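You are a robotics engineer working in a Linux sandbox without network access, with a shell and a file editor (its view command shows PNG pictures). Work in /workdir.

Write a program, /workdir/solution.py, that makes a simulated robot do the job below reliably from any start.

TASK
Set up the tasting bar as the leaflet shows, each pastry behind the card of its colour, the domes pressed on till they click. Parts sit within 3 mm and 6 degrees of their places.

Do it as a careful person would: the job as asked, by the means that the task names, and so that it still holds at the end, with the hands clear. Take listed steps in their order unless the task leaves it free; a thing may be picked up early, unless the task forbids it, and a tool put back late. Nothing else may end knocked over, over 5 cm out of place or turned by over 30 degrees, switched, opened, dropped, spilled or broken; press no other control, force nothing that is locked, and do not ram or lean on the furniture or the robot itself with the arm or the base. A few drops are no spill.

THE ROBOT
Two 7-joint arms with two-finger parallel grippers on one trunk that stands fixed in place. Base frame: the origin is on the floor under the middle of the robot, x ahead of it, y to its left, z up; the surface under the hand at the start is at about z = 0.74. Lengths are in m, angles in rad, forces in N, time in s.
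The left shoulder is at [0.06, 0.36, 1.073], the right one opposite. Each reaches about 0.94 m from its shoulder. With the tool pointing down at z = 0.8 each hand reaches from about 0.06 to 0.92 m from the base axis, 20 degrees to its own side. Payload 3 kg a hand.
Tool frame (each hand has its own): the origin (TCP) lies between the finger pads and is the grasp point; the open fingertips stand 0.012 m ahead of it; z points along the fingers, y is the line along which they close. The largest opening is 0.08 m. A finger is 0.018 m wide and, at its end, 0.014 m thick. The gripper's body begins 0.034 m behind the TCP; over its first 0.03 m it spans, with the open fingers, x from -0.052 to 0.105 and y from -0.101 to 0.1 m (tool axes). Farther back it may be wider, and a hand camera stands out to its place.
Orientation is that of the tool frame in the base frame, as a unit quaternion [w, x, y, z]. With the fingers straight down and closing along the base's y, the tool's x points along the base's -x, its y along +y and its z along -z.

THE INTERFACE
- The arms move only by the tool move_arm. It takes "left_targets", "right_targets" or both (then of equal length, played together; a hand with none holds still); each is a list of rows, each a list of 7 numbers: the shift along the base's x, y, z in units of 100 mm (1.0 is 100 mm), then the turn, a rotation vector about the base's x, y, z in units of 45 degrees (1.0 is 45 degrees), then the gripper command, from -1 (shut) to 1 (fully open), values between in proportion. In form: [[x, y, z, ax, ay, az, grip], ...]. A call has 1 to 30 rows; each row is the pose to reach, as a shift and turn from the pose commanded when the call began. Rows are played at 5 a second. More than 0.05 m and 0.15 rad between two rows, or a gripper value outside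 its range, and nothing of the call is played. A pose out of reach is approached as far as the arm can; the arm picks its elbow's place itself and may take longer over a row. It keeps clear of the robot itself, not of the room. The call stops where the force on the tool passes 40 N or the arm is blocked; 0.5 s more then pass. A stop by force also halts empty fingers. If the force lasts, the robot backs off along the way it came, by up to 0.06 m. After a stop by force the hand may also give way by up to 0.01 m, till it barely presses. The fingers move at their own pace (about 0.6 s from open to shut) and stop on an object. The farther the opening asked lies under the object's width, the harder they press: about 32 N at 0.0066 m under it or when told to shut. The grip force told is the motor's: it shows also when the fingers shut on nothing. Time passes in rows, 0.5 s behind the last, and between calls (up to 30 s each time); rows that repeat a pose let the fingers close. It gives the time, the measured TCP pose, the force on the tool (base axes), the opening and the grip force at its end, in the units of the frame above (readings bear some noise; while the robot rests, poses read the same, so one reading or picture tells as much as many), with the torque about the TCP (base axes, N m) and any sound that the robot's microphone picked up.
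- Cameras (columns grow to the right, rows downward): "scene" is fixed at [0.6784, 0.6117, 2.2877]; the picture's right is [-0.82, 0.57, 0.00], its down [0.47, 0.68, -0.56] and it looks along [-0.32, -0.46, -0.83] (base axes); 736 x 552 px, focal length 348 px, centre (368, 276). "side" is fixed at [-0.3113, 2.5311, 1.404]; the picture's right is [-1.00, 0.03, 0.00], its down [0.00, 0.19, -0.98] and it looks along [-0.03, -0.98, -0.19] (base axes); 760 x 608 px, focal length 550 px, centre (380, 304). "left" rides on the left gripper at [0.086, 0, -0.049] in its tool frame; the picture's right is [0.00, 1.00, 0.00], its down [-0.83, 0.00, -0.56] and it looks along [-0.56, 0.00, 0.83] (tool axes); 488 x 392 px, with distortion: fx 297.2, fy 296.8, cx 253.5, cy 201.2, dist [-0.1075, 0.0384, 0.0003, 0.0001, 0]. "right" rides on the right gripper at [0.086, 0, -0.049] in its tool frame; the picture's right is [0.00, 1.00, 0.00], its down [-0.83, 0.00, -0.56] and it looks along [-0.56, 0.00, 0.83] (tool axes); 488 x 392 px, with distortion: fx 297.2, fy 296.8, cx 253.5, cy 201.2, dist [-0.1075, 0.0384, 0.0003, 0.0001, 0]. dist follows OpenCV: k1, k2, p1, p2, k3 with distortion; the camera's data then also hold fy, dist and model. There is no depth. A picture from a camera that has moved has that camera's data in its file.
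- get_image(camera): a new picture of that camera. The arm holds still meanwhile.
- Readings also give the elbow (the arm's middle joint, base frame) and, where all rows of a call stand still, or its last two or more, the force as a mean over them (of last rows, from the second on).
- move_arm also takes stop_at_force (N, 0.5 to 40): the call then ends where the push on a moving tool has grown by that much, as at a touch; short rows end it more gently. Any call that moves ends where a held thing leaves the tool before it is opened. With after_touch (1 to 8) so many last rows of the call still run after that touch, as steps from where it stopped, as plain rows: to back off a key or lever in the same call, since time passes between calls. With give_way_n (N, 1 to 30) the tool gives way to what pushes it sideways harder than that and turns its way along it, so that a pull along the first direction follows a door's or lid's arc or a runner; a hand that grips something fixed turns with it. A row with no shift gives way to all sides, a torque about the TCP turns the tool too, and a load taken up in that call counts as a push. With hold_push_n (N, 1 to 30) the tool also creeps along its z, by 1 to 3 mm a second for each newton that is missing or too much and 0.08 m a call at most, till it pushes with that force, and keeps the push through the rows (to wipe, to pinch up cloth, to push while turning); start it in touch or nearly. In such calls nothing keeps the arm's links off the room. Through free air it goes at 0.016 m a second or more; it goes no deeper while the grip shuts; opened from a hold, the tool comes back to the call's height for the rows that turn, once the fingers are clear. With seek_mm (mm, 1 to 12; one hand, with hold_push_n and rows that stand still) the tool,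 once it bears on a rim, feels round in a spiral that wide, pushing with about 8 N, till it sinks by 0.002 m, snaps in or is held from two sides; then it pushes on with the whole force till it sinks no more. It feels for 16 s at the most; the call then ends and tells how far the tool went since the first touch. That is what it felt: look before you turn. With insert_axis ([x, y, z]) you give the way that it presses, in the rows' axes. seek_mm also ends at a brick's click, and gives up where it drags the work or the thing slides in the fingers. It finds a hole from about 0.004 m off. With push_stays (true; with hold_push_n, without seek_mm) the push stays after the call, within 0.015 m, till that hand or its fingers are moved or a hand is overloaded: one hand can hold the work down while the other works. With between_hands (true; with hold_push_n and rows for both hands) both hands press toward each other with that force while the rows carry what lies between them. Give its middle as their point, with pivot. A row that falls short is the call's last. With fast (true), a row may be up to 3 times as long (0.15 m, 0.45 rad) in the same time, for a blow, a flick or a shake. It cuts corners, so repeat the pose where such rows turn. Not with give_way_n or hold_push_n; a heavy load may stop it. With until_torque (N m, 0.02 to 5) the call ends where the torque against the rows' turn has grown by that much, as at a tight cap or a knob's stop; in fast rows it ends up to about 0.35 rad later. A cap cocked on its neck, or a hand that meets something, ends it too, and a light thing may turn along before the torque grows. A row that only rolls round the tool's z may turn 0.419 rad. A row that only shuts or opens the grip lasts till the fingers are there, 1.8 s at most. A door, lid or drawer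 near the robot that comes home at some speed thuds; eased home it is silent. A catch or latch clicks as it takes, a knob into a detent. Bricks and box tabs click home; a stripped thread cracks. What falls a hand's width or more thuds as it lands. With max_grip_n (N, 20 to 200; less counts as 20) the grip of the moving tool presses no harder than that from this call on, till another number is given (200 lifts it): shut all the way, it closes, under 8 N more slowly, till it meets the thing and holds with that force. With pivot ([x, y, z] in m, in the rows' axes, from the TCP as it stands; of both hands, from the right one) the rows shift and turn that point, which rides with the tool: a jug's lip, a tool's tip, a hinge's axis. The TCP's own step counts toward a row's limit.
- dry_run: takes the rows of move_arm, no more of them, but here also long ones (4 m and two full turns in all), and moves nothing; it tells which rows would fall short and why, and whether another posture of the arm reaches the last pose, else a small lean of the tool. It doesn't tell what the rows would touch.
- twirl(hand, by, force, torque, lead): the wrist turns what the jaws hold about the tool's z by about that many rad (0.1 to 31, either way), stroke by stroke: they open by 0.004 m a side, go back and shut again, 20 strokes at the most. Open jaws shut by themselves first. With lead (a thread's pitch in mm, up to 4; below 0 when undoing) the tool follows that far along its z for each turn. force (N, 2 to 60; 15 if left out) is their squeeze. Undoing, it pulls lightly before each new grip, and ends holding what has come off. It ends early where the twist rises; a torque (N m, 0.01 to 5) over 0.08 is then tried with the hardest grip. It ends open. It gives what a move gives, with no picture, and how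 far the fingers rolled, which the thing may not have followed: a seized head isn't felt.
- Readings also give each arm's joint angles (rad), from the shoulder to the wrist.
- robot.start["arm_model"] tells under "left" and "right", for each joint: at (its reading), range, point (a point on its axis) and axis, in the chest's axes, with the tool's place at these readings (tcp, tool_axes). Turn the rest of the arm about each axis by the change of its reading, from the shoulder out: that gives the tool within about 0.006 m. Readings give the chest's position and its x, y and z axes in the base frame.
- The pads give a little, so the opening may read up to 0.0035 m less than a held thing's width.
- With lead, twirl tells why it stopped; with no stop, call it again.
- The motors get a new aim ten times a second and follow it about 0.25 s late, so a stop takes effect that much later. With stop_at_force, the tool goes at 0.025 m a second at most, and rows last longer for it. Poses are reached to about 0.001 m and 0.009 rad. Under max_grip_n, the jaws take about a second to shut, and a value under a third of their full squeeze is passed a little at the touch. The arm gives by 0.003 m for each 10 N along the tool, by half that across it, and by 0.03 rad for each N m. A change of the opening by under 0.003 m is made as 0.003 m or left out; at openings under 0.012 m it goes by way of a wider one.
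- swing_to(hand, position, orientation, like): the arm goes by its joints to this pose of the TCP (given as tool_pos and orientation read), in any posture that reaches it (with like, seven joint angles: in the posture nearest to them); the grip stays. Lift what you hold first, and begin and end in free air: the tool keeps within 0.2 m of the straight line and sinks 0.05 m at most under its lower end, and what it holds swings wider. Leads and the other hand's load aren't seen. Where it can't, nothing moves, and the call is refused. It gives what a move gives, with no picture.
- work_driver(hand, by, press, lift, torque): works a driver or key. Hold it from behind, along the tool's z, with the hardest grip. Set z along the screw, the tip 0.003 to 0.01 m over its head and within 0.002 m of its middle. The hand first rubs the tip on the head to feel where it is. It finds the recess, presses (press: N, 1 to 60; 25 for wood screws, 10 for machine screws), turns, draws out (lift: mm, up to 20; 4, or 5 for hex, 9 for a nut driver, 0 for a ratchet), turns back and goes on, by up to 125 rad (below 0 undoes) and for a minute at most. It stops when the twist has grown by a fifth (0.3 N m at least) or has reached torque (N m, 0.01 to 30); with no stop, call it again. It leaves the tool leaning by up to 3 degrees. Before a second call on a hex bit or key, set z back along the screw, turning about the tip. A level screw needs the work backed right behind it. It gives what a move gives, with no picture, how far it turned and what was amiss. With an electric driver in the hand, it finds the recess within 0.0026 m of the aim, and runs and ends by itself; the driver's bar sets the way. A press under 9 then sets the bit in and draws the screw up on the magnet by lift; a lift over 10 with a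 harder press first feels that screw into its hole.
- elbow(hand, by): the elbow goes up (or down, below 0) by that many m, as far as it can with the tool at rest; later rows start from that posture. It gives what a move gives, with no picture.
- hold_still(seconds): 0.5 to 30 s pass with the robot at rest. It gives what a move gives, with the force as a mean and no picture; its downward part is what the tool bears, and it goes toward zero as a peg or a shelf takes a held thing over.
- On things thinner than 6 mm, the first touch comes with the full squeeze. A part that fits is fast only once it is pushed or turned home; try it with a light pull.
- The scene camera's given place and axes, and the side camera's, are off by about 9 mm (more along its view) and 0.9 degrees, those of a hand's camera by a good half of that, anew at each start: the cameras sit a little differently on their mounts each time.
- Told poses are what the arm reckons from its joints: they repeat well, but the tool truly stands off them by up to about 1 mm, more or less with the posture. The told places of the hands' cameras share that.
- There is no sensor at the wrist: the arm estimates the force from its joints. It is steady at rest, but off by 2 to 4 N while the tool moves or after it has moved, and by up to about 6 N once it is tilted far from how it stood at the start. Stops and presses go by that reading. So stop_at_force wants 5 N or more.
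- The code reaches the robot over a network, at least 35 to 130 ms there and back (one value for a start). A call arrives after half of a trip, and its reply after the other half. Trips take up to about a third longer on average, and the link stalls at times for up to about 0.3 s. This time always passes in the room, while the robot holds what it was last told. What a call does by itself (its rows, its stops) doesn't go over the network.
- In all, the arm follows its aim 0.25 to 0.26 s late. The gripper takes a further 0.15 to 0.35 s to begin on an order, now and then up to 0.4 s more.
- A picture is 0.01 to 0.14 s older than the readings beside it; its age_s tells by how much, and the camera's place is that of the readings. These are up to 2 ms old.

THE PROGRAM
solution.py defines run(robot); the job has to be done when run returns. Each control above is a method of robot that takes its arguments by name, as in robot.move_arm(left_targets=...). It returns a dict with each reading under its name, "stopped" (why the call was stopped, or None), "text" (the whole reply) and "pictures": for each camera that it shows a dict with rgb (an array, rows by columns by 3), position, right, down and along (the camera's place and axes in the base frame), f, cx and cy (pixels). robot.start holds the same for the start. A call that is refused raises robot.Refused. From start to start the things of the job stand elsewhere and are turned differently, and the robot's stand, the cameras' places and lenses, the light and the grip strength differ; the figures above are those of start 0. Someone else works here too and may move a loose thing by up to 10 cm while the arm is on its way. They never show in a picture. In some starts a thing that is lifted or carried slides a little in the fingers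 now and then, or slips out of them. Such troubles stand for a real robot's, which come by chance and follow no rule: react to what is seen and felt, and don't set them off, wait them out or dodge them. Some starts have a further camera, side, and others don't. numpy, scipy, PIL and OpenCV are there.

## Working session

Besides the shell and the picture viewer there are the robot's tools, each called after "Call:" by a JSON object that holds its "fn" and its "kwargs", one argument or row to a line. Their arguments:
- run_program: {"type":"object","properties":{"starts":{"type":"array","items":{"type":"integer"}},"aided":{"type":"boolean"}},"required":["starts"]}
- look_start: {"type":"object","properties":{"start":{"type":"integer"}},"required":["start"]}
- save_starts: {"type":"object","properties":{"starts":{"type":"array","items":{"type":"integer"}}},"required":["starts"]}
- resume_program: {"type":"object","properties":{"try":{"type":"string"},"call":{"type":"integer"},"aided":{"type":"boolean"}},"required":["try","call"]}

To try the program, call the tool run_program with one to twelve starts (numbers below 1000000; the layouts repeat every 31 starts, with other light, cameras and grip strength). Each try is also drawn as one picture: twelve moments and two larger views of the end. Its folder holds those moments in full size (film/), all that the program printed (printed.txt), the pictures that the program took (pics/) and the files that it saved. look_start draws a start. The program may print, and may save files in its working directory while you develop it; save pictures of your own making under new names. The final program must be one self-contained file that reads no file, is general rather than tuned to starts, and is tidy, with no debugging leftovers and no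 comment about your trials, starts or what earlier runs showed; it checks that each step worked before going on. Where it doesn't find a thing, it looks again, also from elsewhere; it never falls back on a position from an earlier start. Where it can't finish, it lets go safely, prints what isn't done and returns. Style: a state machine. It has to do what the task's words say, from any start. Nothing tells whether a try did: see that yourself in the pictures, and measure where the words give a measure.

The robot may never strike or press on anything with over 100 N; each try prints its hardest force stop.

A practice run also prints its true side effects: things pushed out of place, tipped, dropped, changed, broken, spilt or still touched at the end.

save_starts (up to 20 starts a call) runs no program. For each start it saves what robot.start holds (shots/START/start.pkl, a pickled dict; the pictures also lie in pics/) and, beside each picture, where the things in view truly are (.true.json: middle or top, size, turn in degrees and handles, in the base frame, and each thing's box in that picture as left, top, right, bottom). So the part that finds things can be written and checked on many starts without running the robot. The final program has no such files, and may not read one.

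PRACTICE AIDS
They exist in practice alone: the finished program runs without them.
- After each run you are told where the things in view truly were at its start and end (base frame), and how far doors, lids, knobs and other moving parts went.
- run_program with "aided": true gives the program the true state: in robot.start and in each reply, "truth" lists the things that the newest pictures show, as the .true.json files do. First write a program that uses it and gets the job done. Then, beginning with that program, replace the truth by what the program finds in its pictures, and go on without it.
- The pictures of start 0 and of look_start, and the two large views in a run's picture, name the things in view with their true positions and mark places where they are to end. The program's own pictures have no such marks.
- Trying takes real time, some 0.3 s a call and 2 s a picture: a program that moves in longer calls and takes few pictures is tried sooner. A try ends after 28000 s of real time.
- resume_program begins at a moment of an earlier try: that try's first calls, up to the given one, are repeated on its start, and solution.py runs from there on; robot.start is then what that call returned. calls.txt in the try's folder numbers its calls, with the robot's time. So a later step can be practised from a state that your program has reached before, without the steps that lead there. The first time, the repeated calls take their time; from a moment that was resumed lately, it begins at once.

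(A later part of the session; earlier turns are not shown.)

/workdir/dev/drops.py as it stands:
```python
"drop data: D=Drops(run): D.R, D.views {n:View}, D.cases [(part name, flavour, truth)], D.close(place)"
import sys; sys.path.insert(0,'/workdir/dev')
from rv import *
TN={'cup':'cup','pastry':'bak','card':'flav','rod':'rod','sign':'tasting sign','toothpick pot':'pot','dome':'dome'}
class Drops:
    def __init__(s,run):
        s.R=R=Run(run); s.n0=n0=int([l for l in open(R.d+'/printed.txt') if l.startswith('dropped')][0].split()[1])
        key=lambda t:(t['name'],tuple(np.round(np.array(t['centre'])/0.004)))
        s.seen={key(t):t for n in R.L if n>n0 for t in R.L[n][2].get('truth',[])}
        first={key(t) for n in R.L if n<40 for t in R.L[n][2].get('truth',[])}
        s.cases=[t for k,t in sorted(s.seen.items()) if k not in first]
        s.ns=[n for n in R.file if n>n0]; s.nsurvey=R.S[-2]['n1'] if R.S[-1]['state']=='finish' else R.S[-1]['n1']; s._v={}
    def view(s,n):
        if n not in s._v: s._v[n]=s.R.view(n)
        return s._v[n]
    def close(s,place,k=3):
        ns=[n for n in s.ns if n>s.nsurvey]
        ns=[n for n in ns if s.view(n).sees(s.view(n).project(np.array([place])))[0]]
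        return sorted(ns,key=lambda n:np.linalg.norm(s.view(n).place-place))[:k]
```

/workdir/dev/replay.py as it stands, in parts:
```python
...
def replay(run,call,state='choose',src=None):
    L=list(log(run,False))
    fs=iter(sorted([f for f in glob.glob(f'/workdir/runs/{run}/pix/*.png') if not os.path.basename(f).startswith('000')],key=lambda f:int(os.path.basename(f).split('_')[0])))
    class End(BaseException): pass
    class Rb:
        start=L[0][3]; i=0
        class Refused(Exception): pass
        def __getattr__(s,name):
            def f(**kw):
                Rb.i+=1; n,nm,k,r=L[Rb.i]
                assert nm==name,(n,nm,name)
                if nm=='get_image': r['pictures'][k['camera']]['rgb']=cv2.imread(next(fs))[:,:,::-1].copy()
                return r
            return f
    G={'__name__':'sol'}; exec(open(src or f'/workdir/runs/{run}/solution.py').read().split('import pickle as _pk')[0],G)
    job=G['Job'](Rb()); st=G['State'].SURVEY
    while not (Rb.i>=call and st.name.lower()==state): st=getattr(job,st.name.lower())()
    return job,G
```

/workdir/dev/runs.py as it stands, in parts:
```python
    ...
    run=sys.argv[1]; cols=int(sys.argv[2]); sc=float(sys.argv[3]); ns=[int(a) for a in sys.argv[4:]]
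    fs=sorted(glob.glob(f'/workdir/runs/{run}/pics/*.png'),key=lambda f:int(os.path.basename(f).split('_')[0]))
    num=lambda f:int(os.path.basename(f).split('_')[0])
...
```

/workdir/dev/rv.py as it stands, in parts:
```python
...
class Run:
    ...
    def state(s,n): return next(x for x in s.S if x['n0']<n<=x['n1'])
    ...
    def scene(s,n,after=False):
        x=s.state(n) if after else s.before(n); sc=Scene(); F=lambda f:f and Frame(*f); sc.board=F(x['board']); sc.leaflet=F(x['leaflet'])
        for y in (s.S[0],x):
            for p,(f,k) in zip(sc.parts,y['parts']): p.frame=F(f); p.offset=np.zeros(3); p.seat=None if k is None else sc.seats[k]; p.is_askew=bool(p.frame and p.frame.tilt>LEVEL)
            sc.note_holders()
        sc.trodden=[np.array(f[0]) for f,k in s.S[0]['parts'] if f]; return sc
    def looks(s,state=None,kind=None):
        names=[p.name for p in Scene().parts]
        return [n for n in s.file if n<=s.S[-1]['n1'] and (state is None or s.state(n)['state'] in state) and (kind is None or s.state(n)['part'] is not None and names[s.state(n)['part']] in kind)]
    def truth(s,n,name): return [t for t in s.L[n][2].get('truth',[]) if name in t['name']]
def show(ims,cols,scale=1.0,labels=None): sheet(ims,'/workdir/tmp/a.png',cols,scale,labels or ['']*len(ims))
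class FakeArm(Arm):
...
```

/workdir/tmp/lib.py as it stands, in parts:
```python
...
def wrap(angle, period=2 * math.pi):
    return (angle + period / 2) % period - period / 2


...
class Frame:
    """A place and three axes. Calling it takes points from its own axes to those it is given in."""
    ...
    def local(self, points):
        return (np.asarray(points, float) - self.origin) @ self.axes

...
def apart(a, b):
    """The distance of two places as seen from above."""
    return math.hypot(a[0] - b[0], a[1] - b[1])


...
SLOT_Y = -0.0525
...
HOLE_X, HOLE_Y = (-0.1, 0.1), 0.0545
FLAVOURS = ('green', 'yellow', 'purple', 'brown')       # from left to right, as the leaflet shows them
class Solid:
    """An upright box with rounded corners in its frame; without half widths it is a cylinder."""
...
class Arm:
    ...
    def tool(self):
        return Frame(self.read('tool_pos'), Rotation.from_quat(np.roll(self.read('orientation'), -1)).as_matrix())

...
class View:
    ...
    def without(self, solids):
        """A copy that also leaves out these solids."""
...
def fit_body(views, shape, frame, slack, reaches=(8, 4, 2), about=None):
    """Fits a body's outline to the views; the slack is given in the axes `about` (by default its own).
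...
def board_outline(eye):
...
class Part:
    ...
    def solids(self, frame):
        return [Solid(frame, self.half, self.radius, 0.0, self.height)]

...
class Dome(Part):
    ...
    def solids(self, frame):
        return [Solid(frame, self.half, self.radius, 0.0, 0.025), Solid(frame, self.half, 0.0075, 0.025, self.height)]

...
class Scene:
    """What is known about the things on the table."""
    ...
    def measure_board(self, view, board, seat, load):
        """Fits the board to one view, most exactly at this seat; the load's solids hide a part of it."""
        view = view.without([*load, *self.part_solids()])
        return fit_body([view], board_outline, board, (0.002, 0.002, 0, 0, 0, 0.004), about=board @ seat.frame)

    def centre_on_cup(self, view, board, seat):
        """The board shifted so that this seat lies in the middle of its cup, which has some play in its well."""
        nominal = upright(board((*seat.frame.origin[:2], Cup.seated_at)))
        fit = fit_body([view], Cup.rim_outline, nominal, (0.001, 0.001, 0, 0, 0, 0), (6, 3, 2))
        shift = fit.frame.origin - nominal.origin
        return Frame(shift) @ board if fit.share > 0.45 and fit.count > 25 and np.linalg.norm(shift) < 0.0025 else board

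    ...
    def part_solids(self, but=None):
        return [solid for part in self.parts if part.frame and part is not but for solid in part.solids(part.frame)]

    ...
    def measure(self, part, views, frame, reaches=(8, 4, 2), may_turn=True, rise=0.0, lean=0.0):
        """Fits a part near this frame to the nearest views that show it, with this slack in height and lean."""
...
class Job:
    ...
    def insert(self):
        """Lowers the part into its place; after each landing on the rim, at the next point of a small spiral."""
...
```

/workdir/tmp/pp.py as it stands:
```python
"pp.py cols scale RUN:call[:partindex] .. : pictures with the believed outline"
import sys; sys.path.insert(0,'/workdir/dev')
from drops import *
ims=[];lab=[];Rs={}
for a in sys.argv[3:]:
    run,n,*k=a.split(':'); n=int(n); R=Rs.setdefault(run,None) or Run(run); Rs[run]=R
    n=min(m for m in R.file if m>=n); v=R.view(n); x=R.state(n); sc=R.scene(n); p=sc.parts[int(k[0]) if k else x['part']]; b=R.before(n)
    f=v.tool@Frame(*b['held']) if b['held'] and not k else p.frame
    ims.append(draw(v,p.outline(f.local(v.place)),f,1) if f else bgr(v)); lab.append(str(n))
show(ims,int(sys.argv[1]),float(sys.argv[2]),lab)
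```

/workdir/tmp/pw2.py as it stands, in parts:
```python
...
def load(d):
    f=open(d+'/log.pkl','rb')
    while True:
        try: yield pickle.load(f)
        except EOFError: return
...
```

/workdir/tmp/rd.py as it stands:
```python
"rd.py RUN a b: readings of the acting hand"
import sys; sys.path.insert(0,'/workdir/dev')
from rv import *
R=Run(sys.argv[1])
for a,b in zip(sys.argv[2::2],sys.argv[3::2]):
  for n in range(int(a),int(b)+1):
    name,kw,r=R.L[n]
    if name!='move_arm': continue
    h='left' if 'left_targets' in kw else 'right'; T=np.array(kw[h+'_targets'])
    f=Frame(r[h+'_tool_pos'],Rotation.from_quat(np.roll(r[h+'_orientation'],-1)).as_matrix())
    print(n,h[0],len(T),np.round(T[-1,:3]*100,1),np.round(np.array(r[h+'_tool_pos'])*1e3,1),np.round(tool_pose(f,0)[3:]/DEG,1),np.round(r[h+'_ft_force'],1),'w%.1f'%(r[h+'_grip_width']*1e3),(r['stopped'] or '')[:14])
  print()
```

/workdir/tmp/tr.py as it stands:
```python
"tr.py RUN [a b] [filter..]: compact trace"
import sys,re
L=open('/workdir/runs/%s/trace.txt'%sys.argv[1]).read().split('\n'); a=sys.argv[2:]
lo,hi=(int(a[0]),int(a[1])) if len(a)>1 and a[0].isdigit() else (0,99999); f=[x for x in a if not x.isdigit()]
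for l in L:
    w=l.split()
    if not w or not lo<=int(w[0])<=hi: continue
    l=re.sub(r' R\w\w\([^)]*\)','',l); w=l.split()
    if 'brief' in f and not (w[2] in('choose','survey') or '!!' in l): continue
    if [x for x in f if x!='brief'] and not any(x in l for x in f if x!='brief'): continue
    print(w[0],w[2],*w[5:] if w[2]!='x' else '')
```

View /workdir/runs/052_start200/film.png

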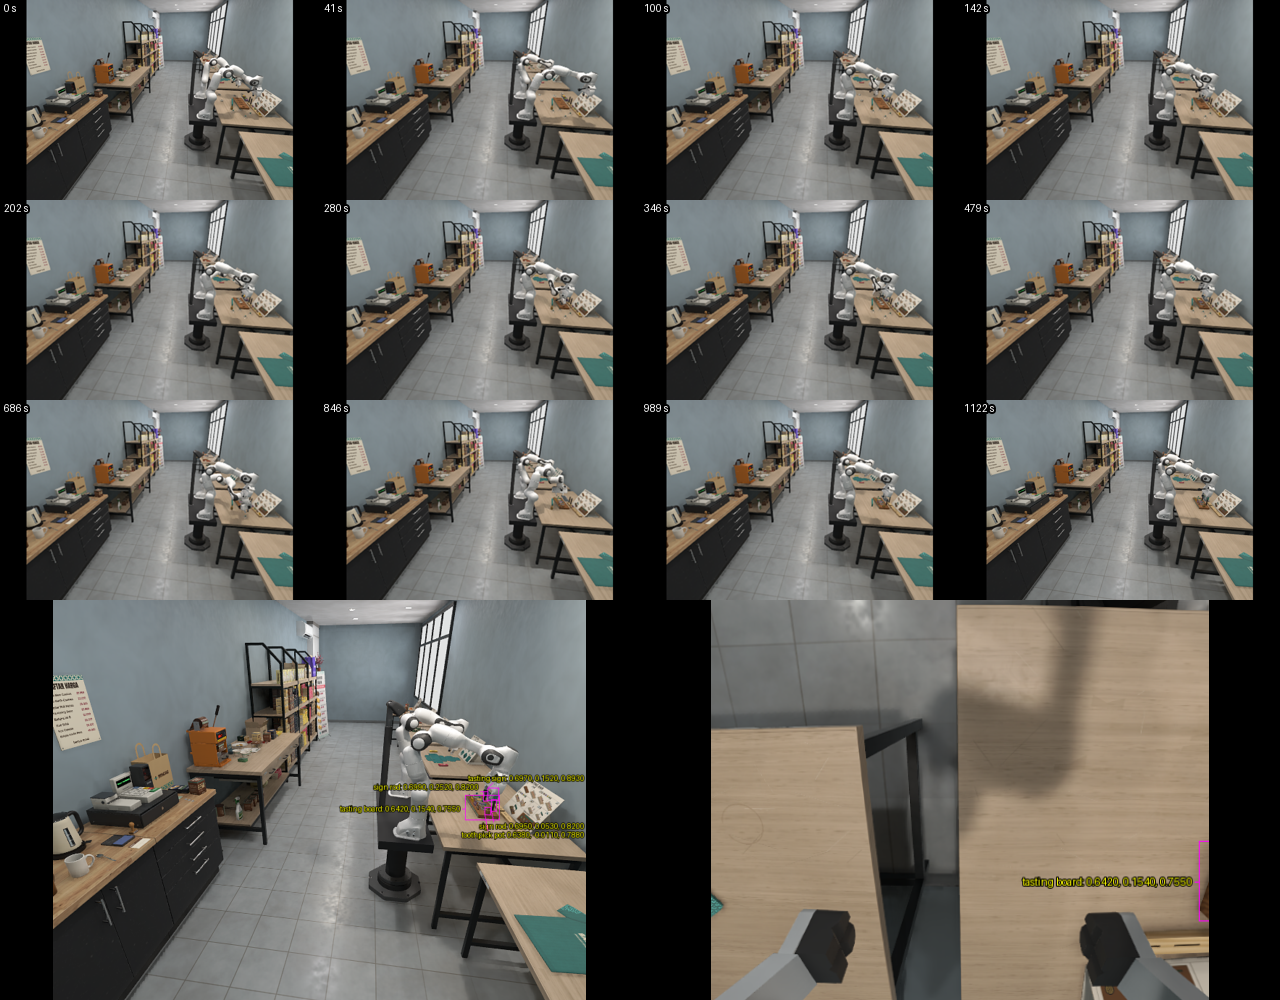

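```bash
cd /workdir; cat > tmp/ends.py <<'E'
"ends.py RUN.. : two pictures of the last survey of runs without a log -> tmp/a.png"
import sys,glob,os,cv2,numpy as np
rows=[]
for run in sys.argv[1:]:
    fs=glob.glob(f'/workdir/runs/{run}/pics/*.png')+glob.glob(f'/workdir/runs/{run}/pix/*.png')
    fs.sort(key=lambda f:int(os.path.basename(f).split('_')[0]))
    ims=[cv2.imread(f) for f in (fs[-8],fs[-7],fs[-2])]
    cv2.putText(ims[0],run,(5,20),0,0.6,(0,0,255),2)
    rows.append(np.hstack(ims))
im=np.vstack(rows); s=min(1,1500/im.shape[0],1400/im.shape[1]); cv2.imwrite('/workdir/tmp/a.png',cv2.resize(im,None,fx=s,fy=s,interpolation=cv2.INTER_AREA))
E
python3 tmp/ends.py 052_start200 052_start202
```

```text
(no output)
```

View /workdir/tmp/a.png

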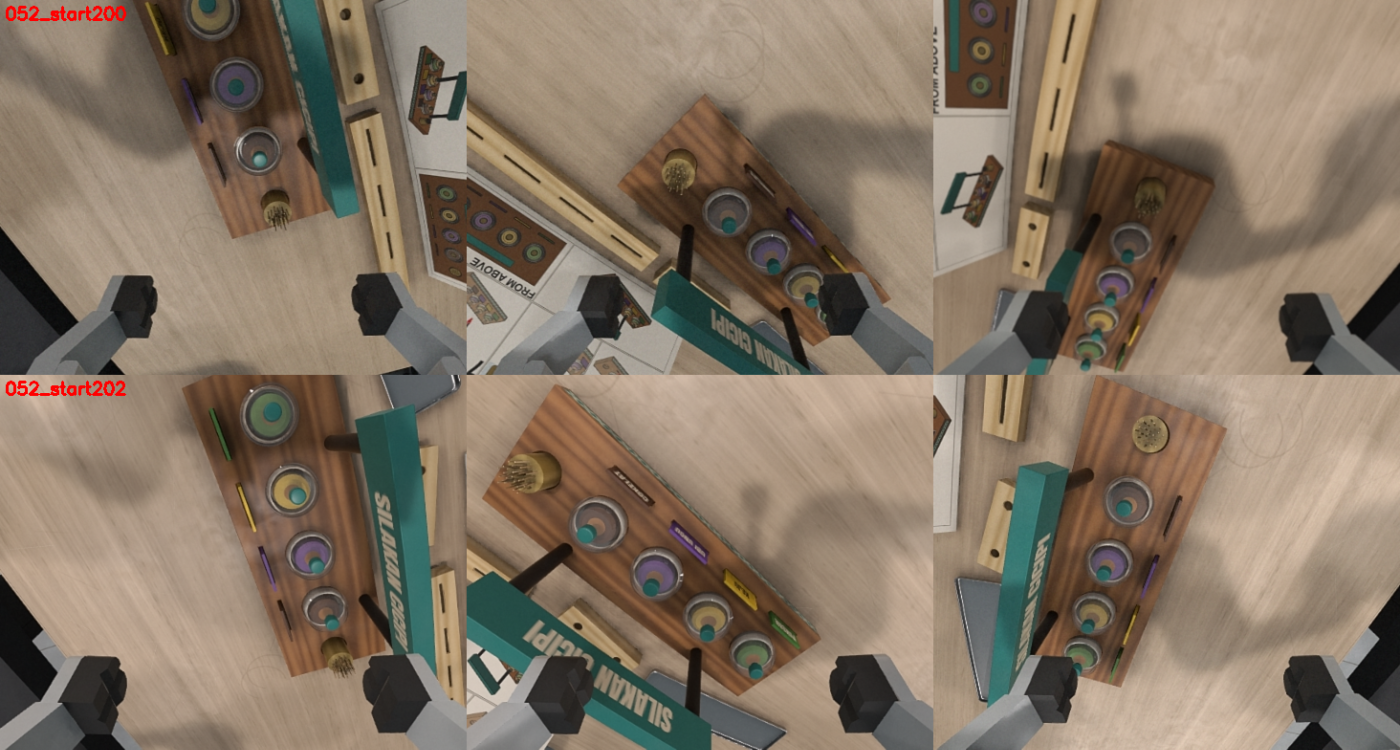

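```bash
cd /workdir; head -5 runs/052_start202/calls.txt; cat runs/052_start202/printed.txt; cat tmp/po.py; python3 tmp/po.py $(ls runs | grep -E "^(042|049|051)") 2>&1 | tail -30
```

```text
1 0.1 s dry_run
2 2.9 s move_arm
3 4.1 s swing_to
4 4.2 s dry_run
5 6.8 s move_arm
yellow pastry: slipped out
yellow pastry: slipped out
yellow pastry: slipped out
yellow pastry: slipped out
"pastry offsets from their cups: truth over time (mean of distinct readings), and as measured"
import sys; sys.path.insert(0,'/workdir/dev')
from drops import *
for run in sys.argv[1:]:
    R=Run(run); o=[]
    for i,fl in enumerate(FLAVOURS):
        k=6+i; last=max(x['n1'] for x in R.S if x['part']==k and x['state']=='check'); seq=[]
        v=R.view(last); sc=R.scene(last,True); p=sc.parts[k]; b=sc.measure_board(v,sc.board,p.seat,[]).frame; m=sc.find_in_seat(v,b,p,p.seat)[1]*1e3
        for n in R.L:
            t=R.truth(n,fl+' bak') if n>=last else []
            c=t and [c for c in R.truth(n,'cup') if apart(c['centre'],t[0]['centre'])<.01]
            if c:
                d=tuple(np.round((np.array(t[0]['centre'])-c[0]['centre'])[:2]*1e3).astype(int).tolist())
                if not seq or seq[-1][1]!=d: seq.append((n,d))
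        if math.hypot(*seq[-1][1])>1.5: o.append('%s m(%.1f,%.1f) '%(fl,*m[:2])+' '.join('%d%s%s'%(n,R.state(n)['state'][:2],d) for n,d in seq))
    print(run,*o)
042_start32 purple m(-0.5,-1.8) 309ch(0, -1) 364in(-1, -1) 365in(-1, -2) 367pr(-1, -1) 368pr(-1, -2) 369pr(0, -1) 376re(-1, -2)
042_start34 brown m(-0.2,-1.1) 368ch(0, -1) 389in(1, -2)
042_start36
042_start53 green m(0.8,-0.8) 230ch(0, -1) 601in(1, 0) 606in(2, 0) 608in(2, -1) 611in(2, 0) 612in(2, -1) 615pr(2, 0) 616pr(2, -1) 618re(2, 0)
042_start54
042_start59 purple m(0.2,0.5) 292ch(0, 0) 347in(1, 1) 349pr(1, 0) 350pr(2, 1)
049_start100
049_start101
049_start103
049_start104
049_start105
049_start106
049_start112
049_start114
049_start117
049_start120
049_start122 green m(0.0,-1.1) 234ch(0, -1) 413in(0, -2) 416re(0, -1) 482in(0, -2) 483in(1, -2) 487pr(1, -1) 490re(1, -2) 511in(0, -2)
049_start123 brown m(-0.1,-0.9) 315ch(-1, -1) 334in(-2, -1) 335in(-2, -2) 336pr(-2, -1) 337pr(-1, -2) 343pr(-2, -2) 345re(-1, -2)
051_start100 purple m(0.6,0.4) 167ch(1, 0) 374in(0, 1) 378pr(0, 0) 380pr(1, 0) 383re(0, 0) 721gr(2, 1)
051_start105
051_start106
051_start114 green m(0.5,-0.4) 167ch(0, -1) 598in(2, 0) 603pr(2, -1) 604pr(2, 0) 608re(3, 0)
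051_start117
051_start56 yellow m(0.3,1.1) 497ch(0, 1) 688pr(0, 2)
```

```bash
cd /workdir; python3 tmp/tr.py 051_start114 575 612 | cut -c1-220; cat tmp/tt.py | head -30; cat dev/domes.py
```

```text
575 check dome r B(-0.1,0.3 0.98 186) M(0.7,0.8 1.00 40)
576 choose dome l cost 2 yaw 0>-1 pitch 0 Seat
576 approach dome l M(-0.3,-0.3 1.00 40)
583 grasp dome l M(0.1,0.1 1.00 42) H(0.0,0.0 p0.0 y0.0 0.64 49)
590 carry dome l
592 aim dome l H(0.0,0.0 p0.0 y0.0 0.39 29) B(0.2,0.7 0.97 97) H(0.0,0.0 p0.0 y0.0 0.82 61) B(0.1,0.6 0.98 82)
596 insert dome l left20.2
600 press dome l
607 release dome l
609 check dome l B(0.2,0.7 0.98 120) M(0.2,-0.4 0.93 37)
610 choose brown_card r cost 6 yaw 0>-1 pitch -10 Seat
610 approach brown_card r M(1.0,-0.2 0.95 101)
"tt.py RUN name a b: truth of a thing at each look, and the believed frame (held or known)"
import sys; sys.path.insert(0,'/workdir/dev')
from drops import *
R=Run(sys.argv[1]); name=sys.argv[2]; a,b=map(int,sys.argv[3:5]); last=None
for n in R.file:
    if not a<=n<=b: continue
    x=R.state(n); sc=R.scene(n,True); p=sc.parts[x['part']] if x['part'] is not None and str(sc.parts[x['part']])==name else next(q for q in sc.parts if str(q)==name)
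    if x['state']=='survey' and n!=max(m for m in R.file if m<=x['n1']): continue
    T=[t for m in range(n,x['n0'] if x['state']=='survey' else n-1,-1) for t in R.truth(m,TN[p.name]) if (p.flavour or '') in t['name']]
    h=R.L[n][1]['camera']; rd=R.rd[n]; tool=Frame(rd[h+'_tool_pos'],Rotation.from_quat(np.roll(rd[h+'_orientation'],-1)).as_matrix())
    f=tool@Frame(*x['held']) if x['held'] and not p.frame and n==max(m for m in R.file if m<=x['n1']) else p.frame
    if f: T.sort(key=lambda t:apart(t['centre'],p.middle(f)))
    t=T[0] if T else None
    print(n,x['state'],t and (t['centre'],t['yaw'],t['tilt']),f and 'err %s tilt %.0f'%(t and np.round((p.middle(f)-t['centre'])*1e3).astype(int).tolist(),f.tilt/DEG),'w%.1f'%(rd[h+'_grip_width']*1e3))
"domes.py RUN.. : each landing of a dome: height over its final seat, and tool offset from its final place (mm)"
import sys; sys.path.insert(0,'/workdir/dev')
from rv import *
P=Scene().parts; A=[]
for run in sys.argv[1:]:
    R=Run(run); cur=[]
    for i,x in enumerate(R.S):
        if x['part'] is None or P[x['part']].name!='dome': continue
        def pos(n): 
            h='left' if any('left_targets' in R.L[m][1] for m in range(x['n0']+1,x['n1']+1)) else 'right'
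            return np.array(R.rd[n][h+'_tool_pos'])*1e3,np.array(R.rd[n][h+'_ft_force'])
        if x['state']=='grasp': cur=[]
        if x['state']=='insert':
            n=x['n1'] if x['next']=='PRESS' else x['n1']-1; cur.append((pos(n)[0],R.S[i-1]['goal'][:3]*1e3,pos(x['n0']+1)[0],R.S[i-1]['goal'][4]/DEG))
        if x['state']=='press': f=max(pos(n)[1][2] for n in range(x['n0']+1,x['n1']+1))
        if x['state']=='release' and cur:
            end=pos(x['n0']+1)[0]
            print(run[-3:],'p%.0f F%.0f goal-end %.1f,%.1f,%.1f:'%(cur[0][3],f,*(cur[0][1]-end)),' | '.join('%.1f,%.1f z%.1f'%tuple(p-end) for p,g,b,_ in cur))
            A.append(np.r_[cur[0][0]-cur[0][1],cur[0][2]-cur[0][1]])
print('touch-goal, before-goal',np.round(np.mean(A,0),2),np.round(np.std(A,0),2))
```

```bash
cd /workdir; python3 tmp/rd.py 051_start114 583 609 | cut -c1-200; python3 tmp/pp.py 3 0.9 051_start114:590 051_start114:593 051_start114:596  051_start114:610 2>&1 | tail -3
```

```text
584 l 2 [ 0.2  0.4 -4.9] [ 480.  -219.3  836.3] [ 0.1 -0.3 -0.1] [-1.4 -0.4  0.1] w40.1 
585 l 14 [ -0.1  -0.3 -54.9] [ 480.6 -219.   781.3] [-0.2  0.2 -0.2] [-0.9  0.8  0.8] w40.1 
587 l 2 [-0.5 -0.6 -0.1] [ 480.1 -219.8  781.6] [ 0.1 -0.   0.1] [-1.6 -0.1  0.5] w40.1 
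588 l 3 [0. 0. 0.] [ 480.  -219.9  781.6] [ 0.1 -0.   0.1] [-1.7  0.1  0.6] w14.4 
589 l 6 [ 0.  0. 30.] [ 479.8 -219.3  811.5] [ 0.1 -0.   0.1] [ 0.4 -0.1 -0.7] w14.4 
592 l 17 [217.  376.3  68.3] [696.5 156.7 880.2] [-1.1 -0.2 -0.1] [-0.5 -0.6 -0.1] w14.4 
594 l 2 [ 1.8 -0.2 -3. ] [698.4 156.1 877. ] [-1.1  0.2  0.2] [-0.9  0.4  0.3] w14.4 
595 l 11 [ -0.1   0.4 -40.2] [698.5 156.  836.3] [-1.  -0.1 -0.1] [-0.8 -1.7  0.6] w14.4 
597 l 2 [-0.3  0.6 -7.5] [697.6 157.4 828.7] [-1.  -0.2 -0.1] [-0.2 -0.6  0.6] w14.4 
598 l 15 [  0.6  -0.8 -28.9] [699.2 156.5 821.5] [-1.1  0.2  0.2] [-0.1 -0.1  1.9] w14.4 stopped in row
599 l 11 [  0.    0.  -21.7] [698.7 156.9 820.3] [-1.1  0.2  0.2] [-0.1 -0.5  1.9] w14.4 stopped in row
600 l 11 [  0.    0.  -20.5] [699.2 156.7 820. ] [-1.1  0.2  0.2] [0.2 0.  2.1] w14.4 stopped in row
601 l 3 [-0.  -0.  -1.5] [699.6 156.5 819.9] [-1.1  0.1  0.1] [-0.4  0.   4.1] w14.4 
602 l 3 [-0.  -0.  -1.5] [699.4 156.4 819.6] [-1.1  0.1  0.1] [-1.   0.3  6.5] w14.4 
603 l 3 [-0.  -0.  -1.5] [699.2 156.5 819.5] [-1.1  0.   0.1] [-0.8 -0.3  8.2] w14.4 
604 l 3 [-0.  -0.  -1.5] [699.  156.2 819.5] [-1.1  0.   0.1] [-2.1  0.1 11.8] w14.4 
605 l 3 [-0.  -0.  -1.5] [699.  156.2 819.4] [-1.1  0.   0.1] [-2.4  0.3 13.4] w14.4 
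606 l 3 [-0.  -0.  -1.5] [699.  156.2 818.2] [-1.1  0.1  0.2] [-6.1  0.8 16.5] w14.4 
607 l 3 [0.  0.  4.4] [699.  156.2 818.4] [-1.1  0.1  0.2] [-3.3  0.1  9.3] w14.4 
608 l 3 [0. 0. 0.] [698.9 156.2 817.7] [-1.1  0.2  0.2] [-0.3 -0.9  0.7] w23.3 
609 l 6 [ 0.  0. 60.] [698.6 155.8 875. ] [-1.1  0.2  0.2] [-0.2 -1.8 -0.3] w23.3 
```

```bash
cd /workdir; cat > tmp/pa.py <<'E'
"absolute truth of pastry and cup over time: RUN flavour"
import sys; sys.path.insert(0,'/workdir/dev')
from drops import *
for a in sys.argv[1:]:
    run,fl=a.split(':'); R=Run(run); last=None; o=[]
    k=6+FLAVOURS.index(fl); n0=min(x['n1'] for x in R.S if x['part']==k and x['state']=='check')
    for n in R.L:
        t=R.truth(n,fl+' bak') if n>=n0 else []
        c=t and [c for c in R.truth(n,'cup') if apart(c['centre'],t[0]['centre'])<.01]
        if c:
            d=(tuple(np.round(np.array(t[0]['centre'])*1e3).astype(int).tolist()),t[0]['tilt'],tuple(np.round(np.array(c[0]['centre'])*1e3).astype(int).tolist()),c[0]['tilt'])
            if d!=last: o.append('%d%s P%s%s C%s%s'%(n,R.state(n)['state'][:2],*d)); last=d
    print(a,*o,sep='\n  ')
E
python3 tmp/pa.py 051_start114:green 042_start53:green 049_start123:brown 042_start34:brown 042_start59:purple
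```

```text
051_start114:green
  167ch P(698, 156, 779)0 C(698, 157, 772)0
  598in P(699, 157, 779)0 C(697, 157, 772)0
  599in P(700, 157, 779)0 C(698, 157, 772)0
  600in P(701, 157, 779)0 C(699, 157, 772)0
  601pr P(701, 157, 779)1 C(699, 157, 772)1
  603pr P(701, 156, 779)0 C(699, 157, 772)0
  604pr P(701, 156, 779)0 C(699, 156, 772)0
  606pr P(701, 156, 779)1 C(699, 156, 772)1
  608re P(701, 156, 779)0 C(698, 156, 772)0
042_start53:green
  218ch P(692, 34, 779)0 C(692, 35, 772)0
  227ce P(692, 35, 779)0 C(692, 36, 772)0
  601in P(693, 36, 779)1 C(692, 36, 772)1
  603in P(693, 36, 779)0 C(692, 36, 772)0
  606in P(694, 36, 779)1 C(692, 36, 772)1
  608in P(693, 36, 779)0 C(691, 37, 772)0
  611in P(694, 36, 779)1 C(692, 36, 772)1
  612in P(694, 36, 779)0 C(692, 37, 772)0
  615pr P(694, 36, 779)0 C(692, 36, 772)0
  616pr P(694, 36, 779)1 C(692, 37, 772)1
  618re P(694, 36, 779)0 C(692, 36, 772)0
049_start123:brown
  315ch P(629, -160, 779)0 C(630, -159, 772)0
  334in P(628, -161, 779)0 C(630, -160, 772)0
  335in P(628, -162, 779)0 C(630, -160, 772)0
  336pr P(628, -161, 779)0 C(630, -160, 772)0
  337pr P(629, -162, 779)0 C(630, -160, 772)0
  343pr P(629, -162, 779)0 C(631, -160, 772)0
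  345re P(629, -162, 779)0 C(630, -160, 772)0
042_start34:brown
  368ch P(609, -68, 779)0 C(609, -67, 772)0
  389in P(611, -68, 779)0 C(610, -66, 772)0
  396pr P(611, -68, 779)1 C(610, -66, 772)1
  397pr P(611, -68, 779)0 C(610, -66, 772)0
  398re P(610, -68, 779)0 C(609, -66, 772)0
042_start59:purple
  292ch P(624, 76, 779)0 C(624, 76, 772)0
  347in P(625, 77, 779)0 C(624, 76, 772)0
  349pr P(625, 76, 779)0 C(624, 76, 772)0
  350pr P(626, 77, 779)0 C(624, 76, 772)0
  353pr P(626, 77, 779)1 C(624, 76, 772)1
  354pr P(626, 77, 779)2 C(624, 76, 772)2
  355re P(626, 77, 779)0 C(624, 76, 772)0
```

```bash
cd /workdir; cat > tmp/pd.py <<'E'
"pastry offset under the dome, by vision: before (aim view) and after (check view); to the board's nominal place"
import sys; sys.path.insert(0,'/workdir/dev')
from drops import *
P=Scene().parts; A=[]
for run in sys.argv[1:]:
    R=Run(run); o=[]
    for i,x in enumerate(R.S):
        if x['state']!='check' or x['part'] is None or P[x['part']].name!='dome' or x['next']!='CHOOSE': continue
        n=x['n1']; sc=R.scene(n,True); d=sc.parts[x['part']]
        if not d.seat or not R.file.get(n): continue
        p=next(q for q in sc.parts if q.seat in d.seat.needs)
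        j=i
        while R.S[j]['state']!='carry': j-=1
        m=min(k for k in R.file if k>R.S[j]['n1']); res=[]
        for k in (m,n):
            v=R.view(k); b=sc.measure_board(v,sc.board,p.seat,d.solids(v.tool@Frame(*R.S[j]['held'])) if k==m else []).frame
            if k==n: v=v.without([Solid(b@d.seat.frame,(0,0),0.008,0.024,0.04)])
            fit=sc.measure(p,[v],b@p.seat.frame); res.append(((fit.frame.origin-b(p.seat.frame.origin))[:2]*1e3,fit.share))
        t=[t for k in range(n,n-30,-1) for t in R.truth(k,p.flavour+' bak')]; c=t and [c for k in range(n,n-30,-1) for c in R.truth(k,'cup') if apart(c['centre'],t[0]['centre'])<.01]
        tr=np.round((np.array(t[0]['centre'])-c[0]['centre'])[:2]*1e3) if c else [np.nan]*2
        ins=sum(y['state']=='insert' for y in R.S[j:i])
        A.append(np.r_[res[0][0],res[1][0],tr,ins,res[0][1],res[1][1]])
        o.append('%s(%.1f,%.1f)>(%.1f,%.1f)%.1f t(%.0f,%.0f) i%d'%(p.flavour[0],*res[0][0],*res[1][0],res[1][1],*tr,ins) if np.hypot(*res[1][0])>1.8 else '')
    print(run,*o,flush=True)
A=np.array(A); np.save('/workdir/tmp/pd.npy',A)
print(len(A),'before',np.round(np.percentile(np.hypot(A[:,0],A[:,1]),[50,90,97,100]),1),'after',np.round(np.percentile(np.hypot(A[:,2],A[:,3]),[50,90,97,100]),1),'change',np.round(np.percentile(np.hypot(A[:,2]-A[:,0],A[:,3]-A[:,1]),[50,90,97,100]),1))
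E
time python3 tmp/pd.py $(ls runs | grep -E "^(042|048|049|051)") 2>&1 | tail -34
```

```text
042_start32 b(0.6,-2.0)>(1.7,-1.6)0.7 t(1,-1) i1   g(0.9,-0.2)>(2.2,-0.9)0.9 t(1,-1) i1
042_start34    
042_start36   y(1.9,-0.9)>(2.0,-0.2)1.0 t(1,-1) i1 
042_start53  p(2.0,-0.7)>(2.9,-1.3)1.0 t(1,-1) i1  g(1.7,-0.7)>(3.1,-0.3)1.0 t(2,0) i3
042_start54    
042_start59  p(1.0,-0.2)>(2.8,0.8)0.9 t(2,1) i1  
048_start33    
048_start35    
048_start37    
048_start40   y(1.2,-1.0)>(1.9,-0.9)1.0 t(nan,nan) i1 g(1.8,0.3)>(2.2,0.5)1.0 t(nan,nan) i1
048_start56    
048_start57    
049_start100    
049_start101 p(1.6,-0.9)>(1.5,-1.3)1.0 t(0,-1) i1 b(1.0,-1.1)>(2.0,-0.1)0.6 t(1,-1) i1  g(0.8,-0.5)>(1.8,0.2)0.9 t(1,-1) i1
049_start103 b(1.0,-1.2)>(1.9,-1.1)0.6 t(1,-1) i1 p(1.7,-0.4)>(2.5,0.2)1.0 t(1,0) i1 y(0.6,-0.9)>(1.9,0.1)1.0 t(0,0) i1 
049_start104    g(0.8,1.0)>(1.4,1.2)1.0 t(0,0) i1
049_start105    
049_start106    
049_start112 b(1.4,0.0)>(1.8,0.8)0.6 t(1,1) i2  y(1.5,-0.1)>(1.7,0.7)1.0 t(0,0) i1 g(-0.6,1.9)>(-0.0,1.8)1.0 t(0,1) i1
049_start114    
049_start117  p(0.9,0.2)>(1.8,1.2)1.0 t(0,1) i1  g(1.2,-0.5)>(1.9,-0.0)0.8 t(1,0) i1
049_start120 b(1.9,-0.6)>(2.1,-0.4)0.8 t(1,0) i1   g(1.0,-0.5)>(2.3,1.0)1.0 t(1,1) i6
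049_start122  p(1.9,-0.4)>(1.9,0.3)1.0 t(1,0) i1 y(1.4,-0.7)>(2.4,0.1)0.9 t(1,1) i1 g(0.5,-1.5)>(1.4,-1.8)1.0 t(1,-2) i1
049_start123 b(-1.0,-0.9)>(-0.6,-2.1)0.7 t(-1,-2) i1   
051_start100   y(1.9,0.2)>(2.6,1.2)1.0 t(1,1) i1 
051_start105    g(1.4,0.4)>(1.9,0.7)0.8 t(1,0) i1
051_start106    
051_start114   y(1.6,-0.9)>(1.8,-0.7)1.0 t(1,-1) i1 g(0.7,-0.8)>(3.2,-0.5)0.9 t(3,0) i1
051_start117 b(-0.1,0.8)>(0.8,1.8)0.6 t(0,1) i1   y(1.3,0.7)>(1.7,0.6)1.0 t(1,0) i1
051_start56 b(1.3,-0.2)>(2.4,-0.5)0.7 t(1,0) i1  y(1.0,0.9)>(1.4,1.3)1.0 t(0,2) i1 
120 before [1.  1.8 2.  2.1] after [1.4 2.3 2.9 3.3] change [0.8 1.4 1.8 2.6]
real	0m24.953s
user	0m24.165s
sys	0m0.729s
```

```bash
cd /workdir; cat > tmp/pe.py <<'E'
"mean true offsets in the board frame (truth centre, yaw by vision): cups after placing, at the end; pastries after placing, at the end"
import sys; sys.path.insert(0,'/workdir/dev')
from drops import *
P=Scene().parts; D={}
def add(k,v): D.setdefault(k,[]).append(v)
for run in sys.argv[1:]:
    R=Run(run); N=max(R.L)
    def near(name,place,ns):
        for n in ns:
            t=[t for t in R.truth(n,name) if apart(t['centre'],place)<.008]
            if t: return np.array(t[0]['centre'])
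    bt=near('board',R.S[-1]['board'][0],range(N,0,-1)); b=Frame(*R.S[-1]['board']); add('board truth in mine',b.local(bt)[:2]*1e3)
    for i,x in enumerate(R.S):
        if x['state']!='check' or x['next']!='CHOOSE': continue
        sc=R.scene(x['n1'],True); p=sc.parts[x['part']]
        if not p.seat or p.name=='dome' or any(y['state']=='check' and y['part']==x['part'] for y in R.S[i+1:]): continue
        nom=b(p.seat.frame.origin)
        for tag,ns in (('placed',range(x['n1'],x['n1']+1)),('end',range(N,N-60,-1))):
            t=near(TN[p.name],nom,ns)
            if t is not None: add(p.name+' '+tag,(b.local(t)-p.seat.frame.origin)[:2]*1e3)
for k,v in sorted(D.items()): v=np.array(v); print('%-22s'%k,len(v),np.round(v.mean(0),2),np.round(v.std(0),2),'max',np.round(np.sort(np.hypot(*v.T))[-4:],1))
A=np.load('/workdir/tmp/pd.npy'); print('vision before, after, truth p-c (world)',np.round(np.nanmean(A,0),2),np.round(np.nanstd(A,0),2))
E
time python3 tmp/pe.py $(ls runs | grep -E "^(033|042|049|051)") 2>&1 | tail -34
```

```text
board truth in mine    30 [0.21 0.08] [0.47 0.45] max [1.  1.1 1.1 1.1]
card end               118 [0.07 0.8 ] [0.59 0.82] max [2.2 2.4 2.5 2.6]
card placed            118 [0.07 0.79] [0.59 0.86] max [2.3 2.3 2.5 2.6]
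cup end                120 [-0.13  1.12] [0.69 0.56] max [2.2 2.3 2.4 2.6]
cup placed             120 [0.14 0.92] [0.57 0.64] max [2.  2.  2.2 2.3]
pastry end             120 [-0.11  1.39] [0.96 0.99] max [3.6 3.7 3.9 4.4]
pastry placed          120 [0.19 0.84] [0.81 0.77] max [2.4 2.5 2.6 3. ]
rod end                56 [0.03 0.6 ] [0.47 0.46] max [1.3 1.4 1.4 1.4]
rod placed             56 [0.03 0.53] [0.46 0.49] max [1.3 1.4 1.4 1.4]
sign end               24 [0.19 0.36] [0.7  0.46] max [1.2 1.3 1.5 1.9]
sign placed            24 [0.19 0.36] [0.7  0.46] max [1.2 1.3 1.5 1.9]
toothpick pot end      14 [0.06 0.29] [0.57 0.37] max [0.9 1.1 1.2 1.2]
toothpick pot placed   6 [-0.07  0.28] [0.67 0.25] max [0.5 0.9 0.9 1.2]
vision before, after, truth p-c (world) [ 0.6  -0.18  1.14  0.09  0.25 -0.18  1.09  0.93  0.88] [0.71 0.67 0.78 0.76 0.79 0.78 0.52 0.07 0.15]
real	0m7.215s
user	0m7.099s
sys	0m0.260s
```

```bash
cd /workdir; cat dev/src/20_board.py | head -70; sed -n '/^def fit_body/,/^def /p' dev/src/15_edges.py
```

```text
# ---------------------------------------------------------------- the board and the cameras' calibration

OFF_BOARD = np.array([-1.0, 0.0, 1.0])
PAD_FRONT, PAD_THICK, PAD_TIP, PAD_ROOT = 0.009, 0.009, 0.0088, -0.0062


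def board_rim(eye):
    """The top edges of the board that stand against the table."""
    (x, y), z = BOARD_HALF, BOARD_TOP
    rim = np.vstack([edge_line((-x + 0.005, s * y, z), (x - 0.005, s * y, z), (0, s, 0), 50, OFF_BOARD) for s in (1, -1)]
                    + [edge_line((s * x, -y + 0.005, z), (s * x, y - 0.005, z), (s, 0, 0), 30, OFF_BOARD) for s in (1, -1)])
    return rim[facing(rim, eye) < -0.01]


def board_band(eye):
    """The edges of the patterned band on the board's front."""
    x, y, low, high = 0.1957, -BOARD_HALF[1], 0.0078, 0.0241
    band = np.vstack([edge_line((-x, y, z), (x, y, z), (0, 0, s), 50, -OFF_BOARD) for s, z in ((1, high), (-1, low))]
                     + [edge_line((s * x, y, low + 0.002), (s * x, y, high - 0.002), (s, 0, 0), 6, -OFF_BOARD) for s in (1, -1)])
    return band[unit(eye - band[:, :3])[:, 1] < -0.25]


def board_outline(eye):
    z = BOARD_TOP - 0.0008
    cuts = [edge_ring((POT_WELL_X, WELL_Y, z), 0.0178, 24, LIGHTER)]
    cuts += [edge_ring((x, HOLE_Y, z), 0.005, 12, LIGHTER) for x in HOLE_X]
    for x in WELL_X:
        cuts.append(edge_ring((x, WELL_Y, z), 0.027, 24, LIGHTER))
        for s in (1, -1):
            y = SLOT_Y + s * 0.002
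            cuts.append(edge_line((x - 0.022, y, z), (x + 0.022, y, z), (0, s, 0), 8, LIGHTER))
            cuts.append(edge_line((x + s * 0.0255, SLOT_Y - 0.0005, z), (x + s * 0.0255, SLOT_Y + 0.0005, z),
                                  (s, 0, 0), 3, LIGHTER))
    cuts = np.vstack(cuts)
    return np.vstack([board_rim(eye), board_band(eye), cuts[np.abs(facing(cuts, eye)) < unit(eye - cuts[:, :3])[:, 2]]])


def pad_outline(opening):
    """The edges of the two black finger pads, in the tool frame."""
    lines = []
    for s in (1, -1):
        inner, outer = s * opening / 2, s * (opening / 2 + PAD_THICK)
        lines += [
            edge_line((PAD_FRONT, outer, PAD_ROOT + 0.002), (PAD_FRONT, outer, PAD_TIP - 0.002), (0, s, 0), 12, LIGHTER),
            edge_line((PAD_FRONT, inner + s * 0.001, PAD_TIP), (PAD_FRONT, outer - s * 0.002, PAD_TIP), (0, 0, 1), 10, LIGHTER),
            edge_line((-PAD_FRONT, inner + s * 0.001, PAD_ROOT), (-PAD_FRONT, inner + s * 0.005, PAD_ROOT), (0, 0, -1), 8, LIGHTER),
            edge_line((-PAD_FRONT, inner, PAD_ROOT + 0.001), (-PAD_FRONT, inner, PAD_ROOT + 0.004), (0, -s, 0), 6, LIGHTER)]
    return np.vstack(lines)


def find_pads(views):
    """The shift of the camera that puts the pads where a coarse search finds them in the views' mean."""
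    view = views[0]
    light = cv2.GaussianBlur(np.log(np.mean([v.colour.mean(axis=2) for v in views], axis=0)), (0, 0), 1.5)
    outline = pad_outline(view.opening)
    step = np.arange(-0.018, 0.0181, 0.0015)
    shifts = corners(step, step, 1.5 * step)
    view.correct(np.zeros(6))
    sides = [view.tool(outline[:, :3] + s * 0.0018 * outline[:, 3:6]) for s in (1, -1)]
    outer, inner = [sample(light, view.project(p - (shifts @ view.told.axes.T)[:, None])) for p in sides]
    return shifts[np.argmax(np.clip(outer - inner, -0.5, 0.8).mean(axis=1))]


def is_board(view):
    return (view.red > 0.16) & (view.yellow > 0.03) & (view.red + view.yellow > 0.3)


def spot_board(views):
def fit_body(views, shape, frame, slack, reaches=(8, 4, 2), about=None):
    """Fits a body's outline to the views; the slack is given in the axes `about` (by default its own).

    Returns its frame, and the share and count of the edge points that fit, out of those that are seen.
    """
    about = about or frame
    held, change, slack = about.inverse() @ frame, np.zeros(6), np.array(slack, float)
    for reach in reaches:
        frame = about.moved(change) @ held
        matches = [Match(view, shape(frame.local(view.place)), frame, reach) for view in views]

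        def misses(trial):
            trial_frame = about.moved(trial) @ held
            return np.concatenate([match.misses(trial_frame) for match in matches])

        change = solve(misses, change, slack, reach)
    count, seen = int(np.sum(np.abs(misses(change)) < 1.2)), sum(match.seen for match in matches)
    return Fit(about.moved(change) @ held, count / max(1, seen), count, seen)


# ---------------------------------------------------------------- spotting things by their colour
# A patch is a rounded rectangle at some height that a colour test fills, with a rim round it that it leaves empty.

Patch = namedtuple('Patch', 'test height half radius rim')


def level_map(views, test, grid, z):
```

```bash
cd /workdir; cat > tmp/pf.py <<'E'
"offsets of the board's feature groups from the joint fit, in aim views of cups and survey views"
import sys; sys.path.insert(0,'/workdir/dev')
from drops import *
P=Scene().parts; D={}
def add(k,v): D.setdefault(k,[]).append(v)
groups={'wells':lambda o:(abs(o[:,1])<.03)&(o[:,0]<.125)&(o[:,0]>-.18),'pot':lambda o:(abs(o[:,1])<.03)&(o[:,0]>.14)&(o[:,0]<.19),'slots':lambda o:abs(o[:,1]-SLOT_Y)<.004,'holes':lambda o:(abs(o[:,1]-HOLE_Y)<.006)&(abs(o[:,0])<.12),'back':lambda o:o[:,1]>.072,'front':lambda o:(o[:,1]<-.072)&(o[:,2]>.029),'band':lambda o:o[:,2]<.025}
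for run in sys.argv[1:]:
    R=Run(run); turned='T' if abs(wrap(Frame(*R.S[0]['board']).yaw-math.pi/2))<1 else ''
    for n in R.looks(['aim'],['cup'])[:6]+R.looks(['check'],['cup']):
        sc=R.scene(n); x=R.state(n); v=R.view(n); p=sc.parts[x['part']]
        if x['state']=='check': sc=R.scene(n,True); p=sc.parts[x['part']]
        v0=v; v=v.without((p.solids(v.tool@Frame(*x['held'])) if x['held'] else [])+sc.part_solids())
        b=fit_body([v],board_outline,sc.board,(.002,.002,0,0,0,.004)).frame
        add(turned+x['state']+' local-survey',sc.board.local(b.origin)[:2]*1e3)
        if x['state']=='check':
            if p.seat: add(turned+'cup rim',b.local(sc.centre_on_cup(v0,b,p.seat).origin)[:2]*1e3)
            continue
        for g,f in groups.items():
            def shape(eye): o=board_outline(eye); return o[f(o)]
            if len(shape(b.local(v.place)))<5: continue
            fit=fit_body([v],shape,b,(.002,.002,0,0,0,0),(4,2))
            if fit.count>10: add(turned+g,b.local(fit.frame.origin)[:2]*1e3)
for k,v in sorted(D.items()): v=np.array(v); print('%-22s'%k,len(v),np.round(v.mean(0),2),np.round(v.std(0),2))
E
time python3 tmp/pf.py $(ls runs | grep -E "^(042|048|049|051)") 2>&1 | tail -34
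```

```text
Taim local-survey      6 [0.49 0.29] [0.2  0.21]
Tcheck local-survey    4 [ 0.62 -0.09] [0.17 0.31]
Tcup rim               4 [ 0.06 -0.55] [0.42 0.48]
Tfront                 5 [-0.  -0.5] [0.   0.09]
Tholes                 1 [ 0.13 -0.14] [0. 0.]
Tpot                   2 [ 0.09 -0.02] [0.1  0.07]
Tslots                 3 [ 0.   -0.07] [0.05 0.1 ]
Twells                 6 [-0.04  0.24] [0.06 0.1 ]
aim local-survey       174 [0.13 0.38] [0.45 0.51]
back                   100 [ 0.   -0.36] [0.   0.46]
check local-survey     118 [0.06 0.19] [0.47 0.49]
cup rim                116 [0.06 0.97] [0.48 0.51]
front                  28 [ 0.   -0.23] [0.   0.16]
holes                  24 [-0.04  0.2 ] [0.12 0.14]
pot                    1 [0.2  0.43] [0. 0.]
slots                  172 [-0.03  0.06] [0.16 0.09]
wells                  170 [0.15 0.12] [0.25 0.23]
real	0m41.717s
user	0m40.822s
sys	0m0.759s
```

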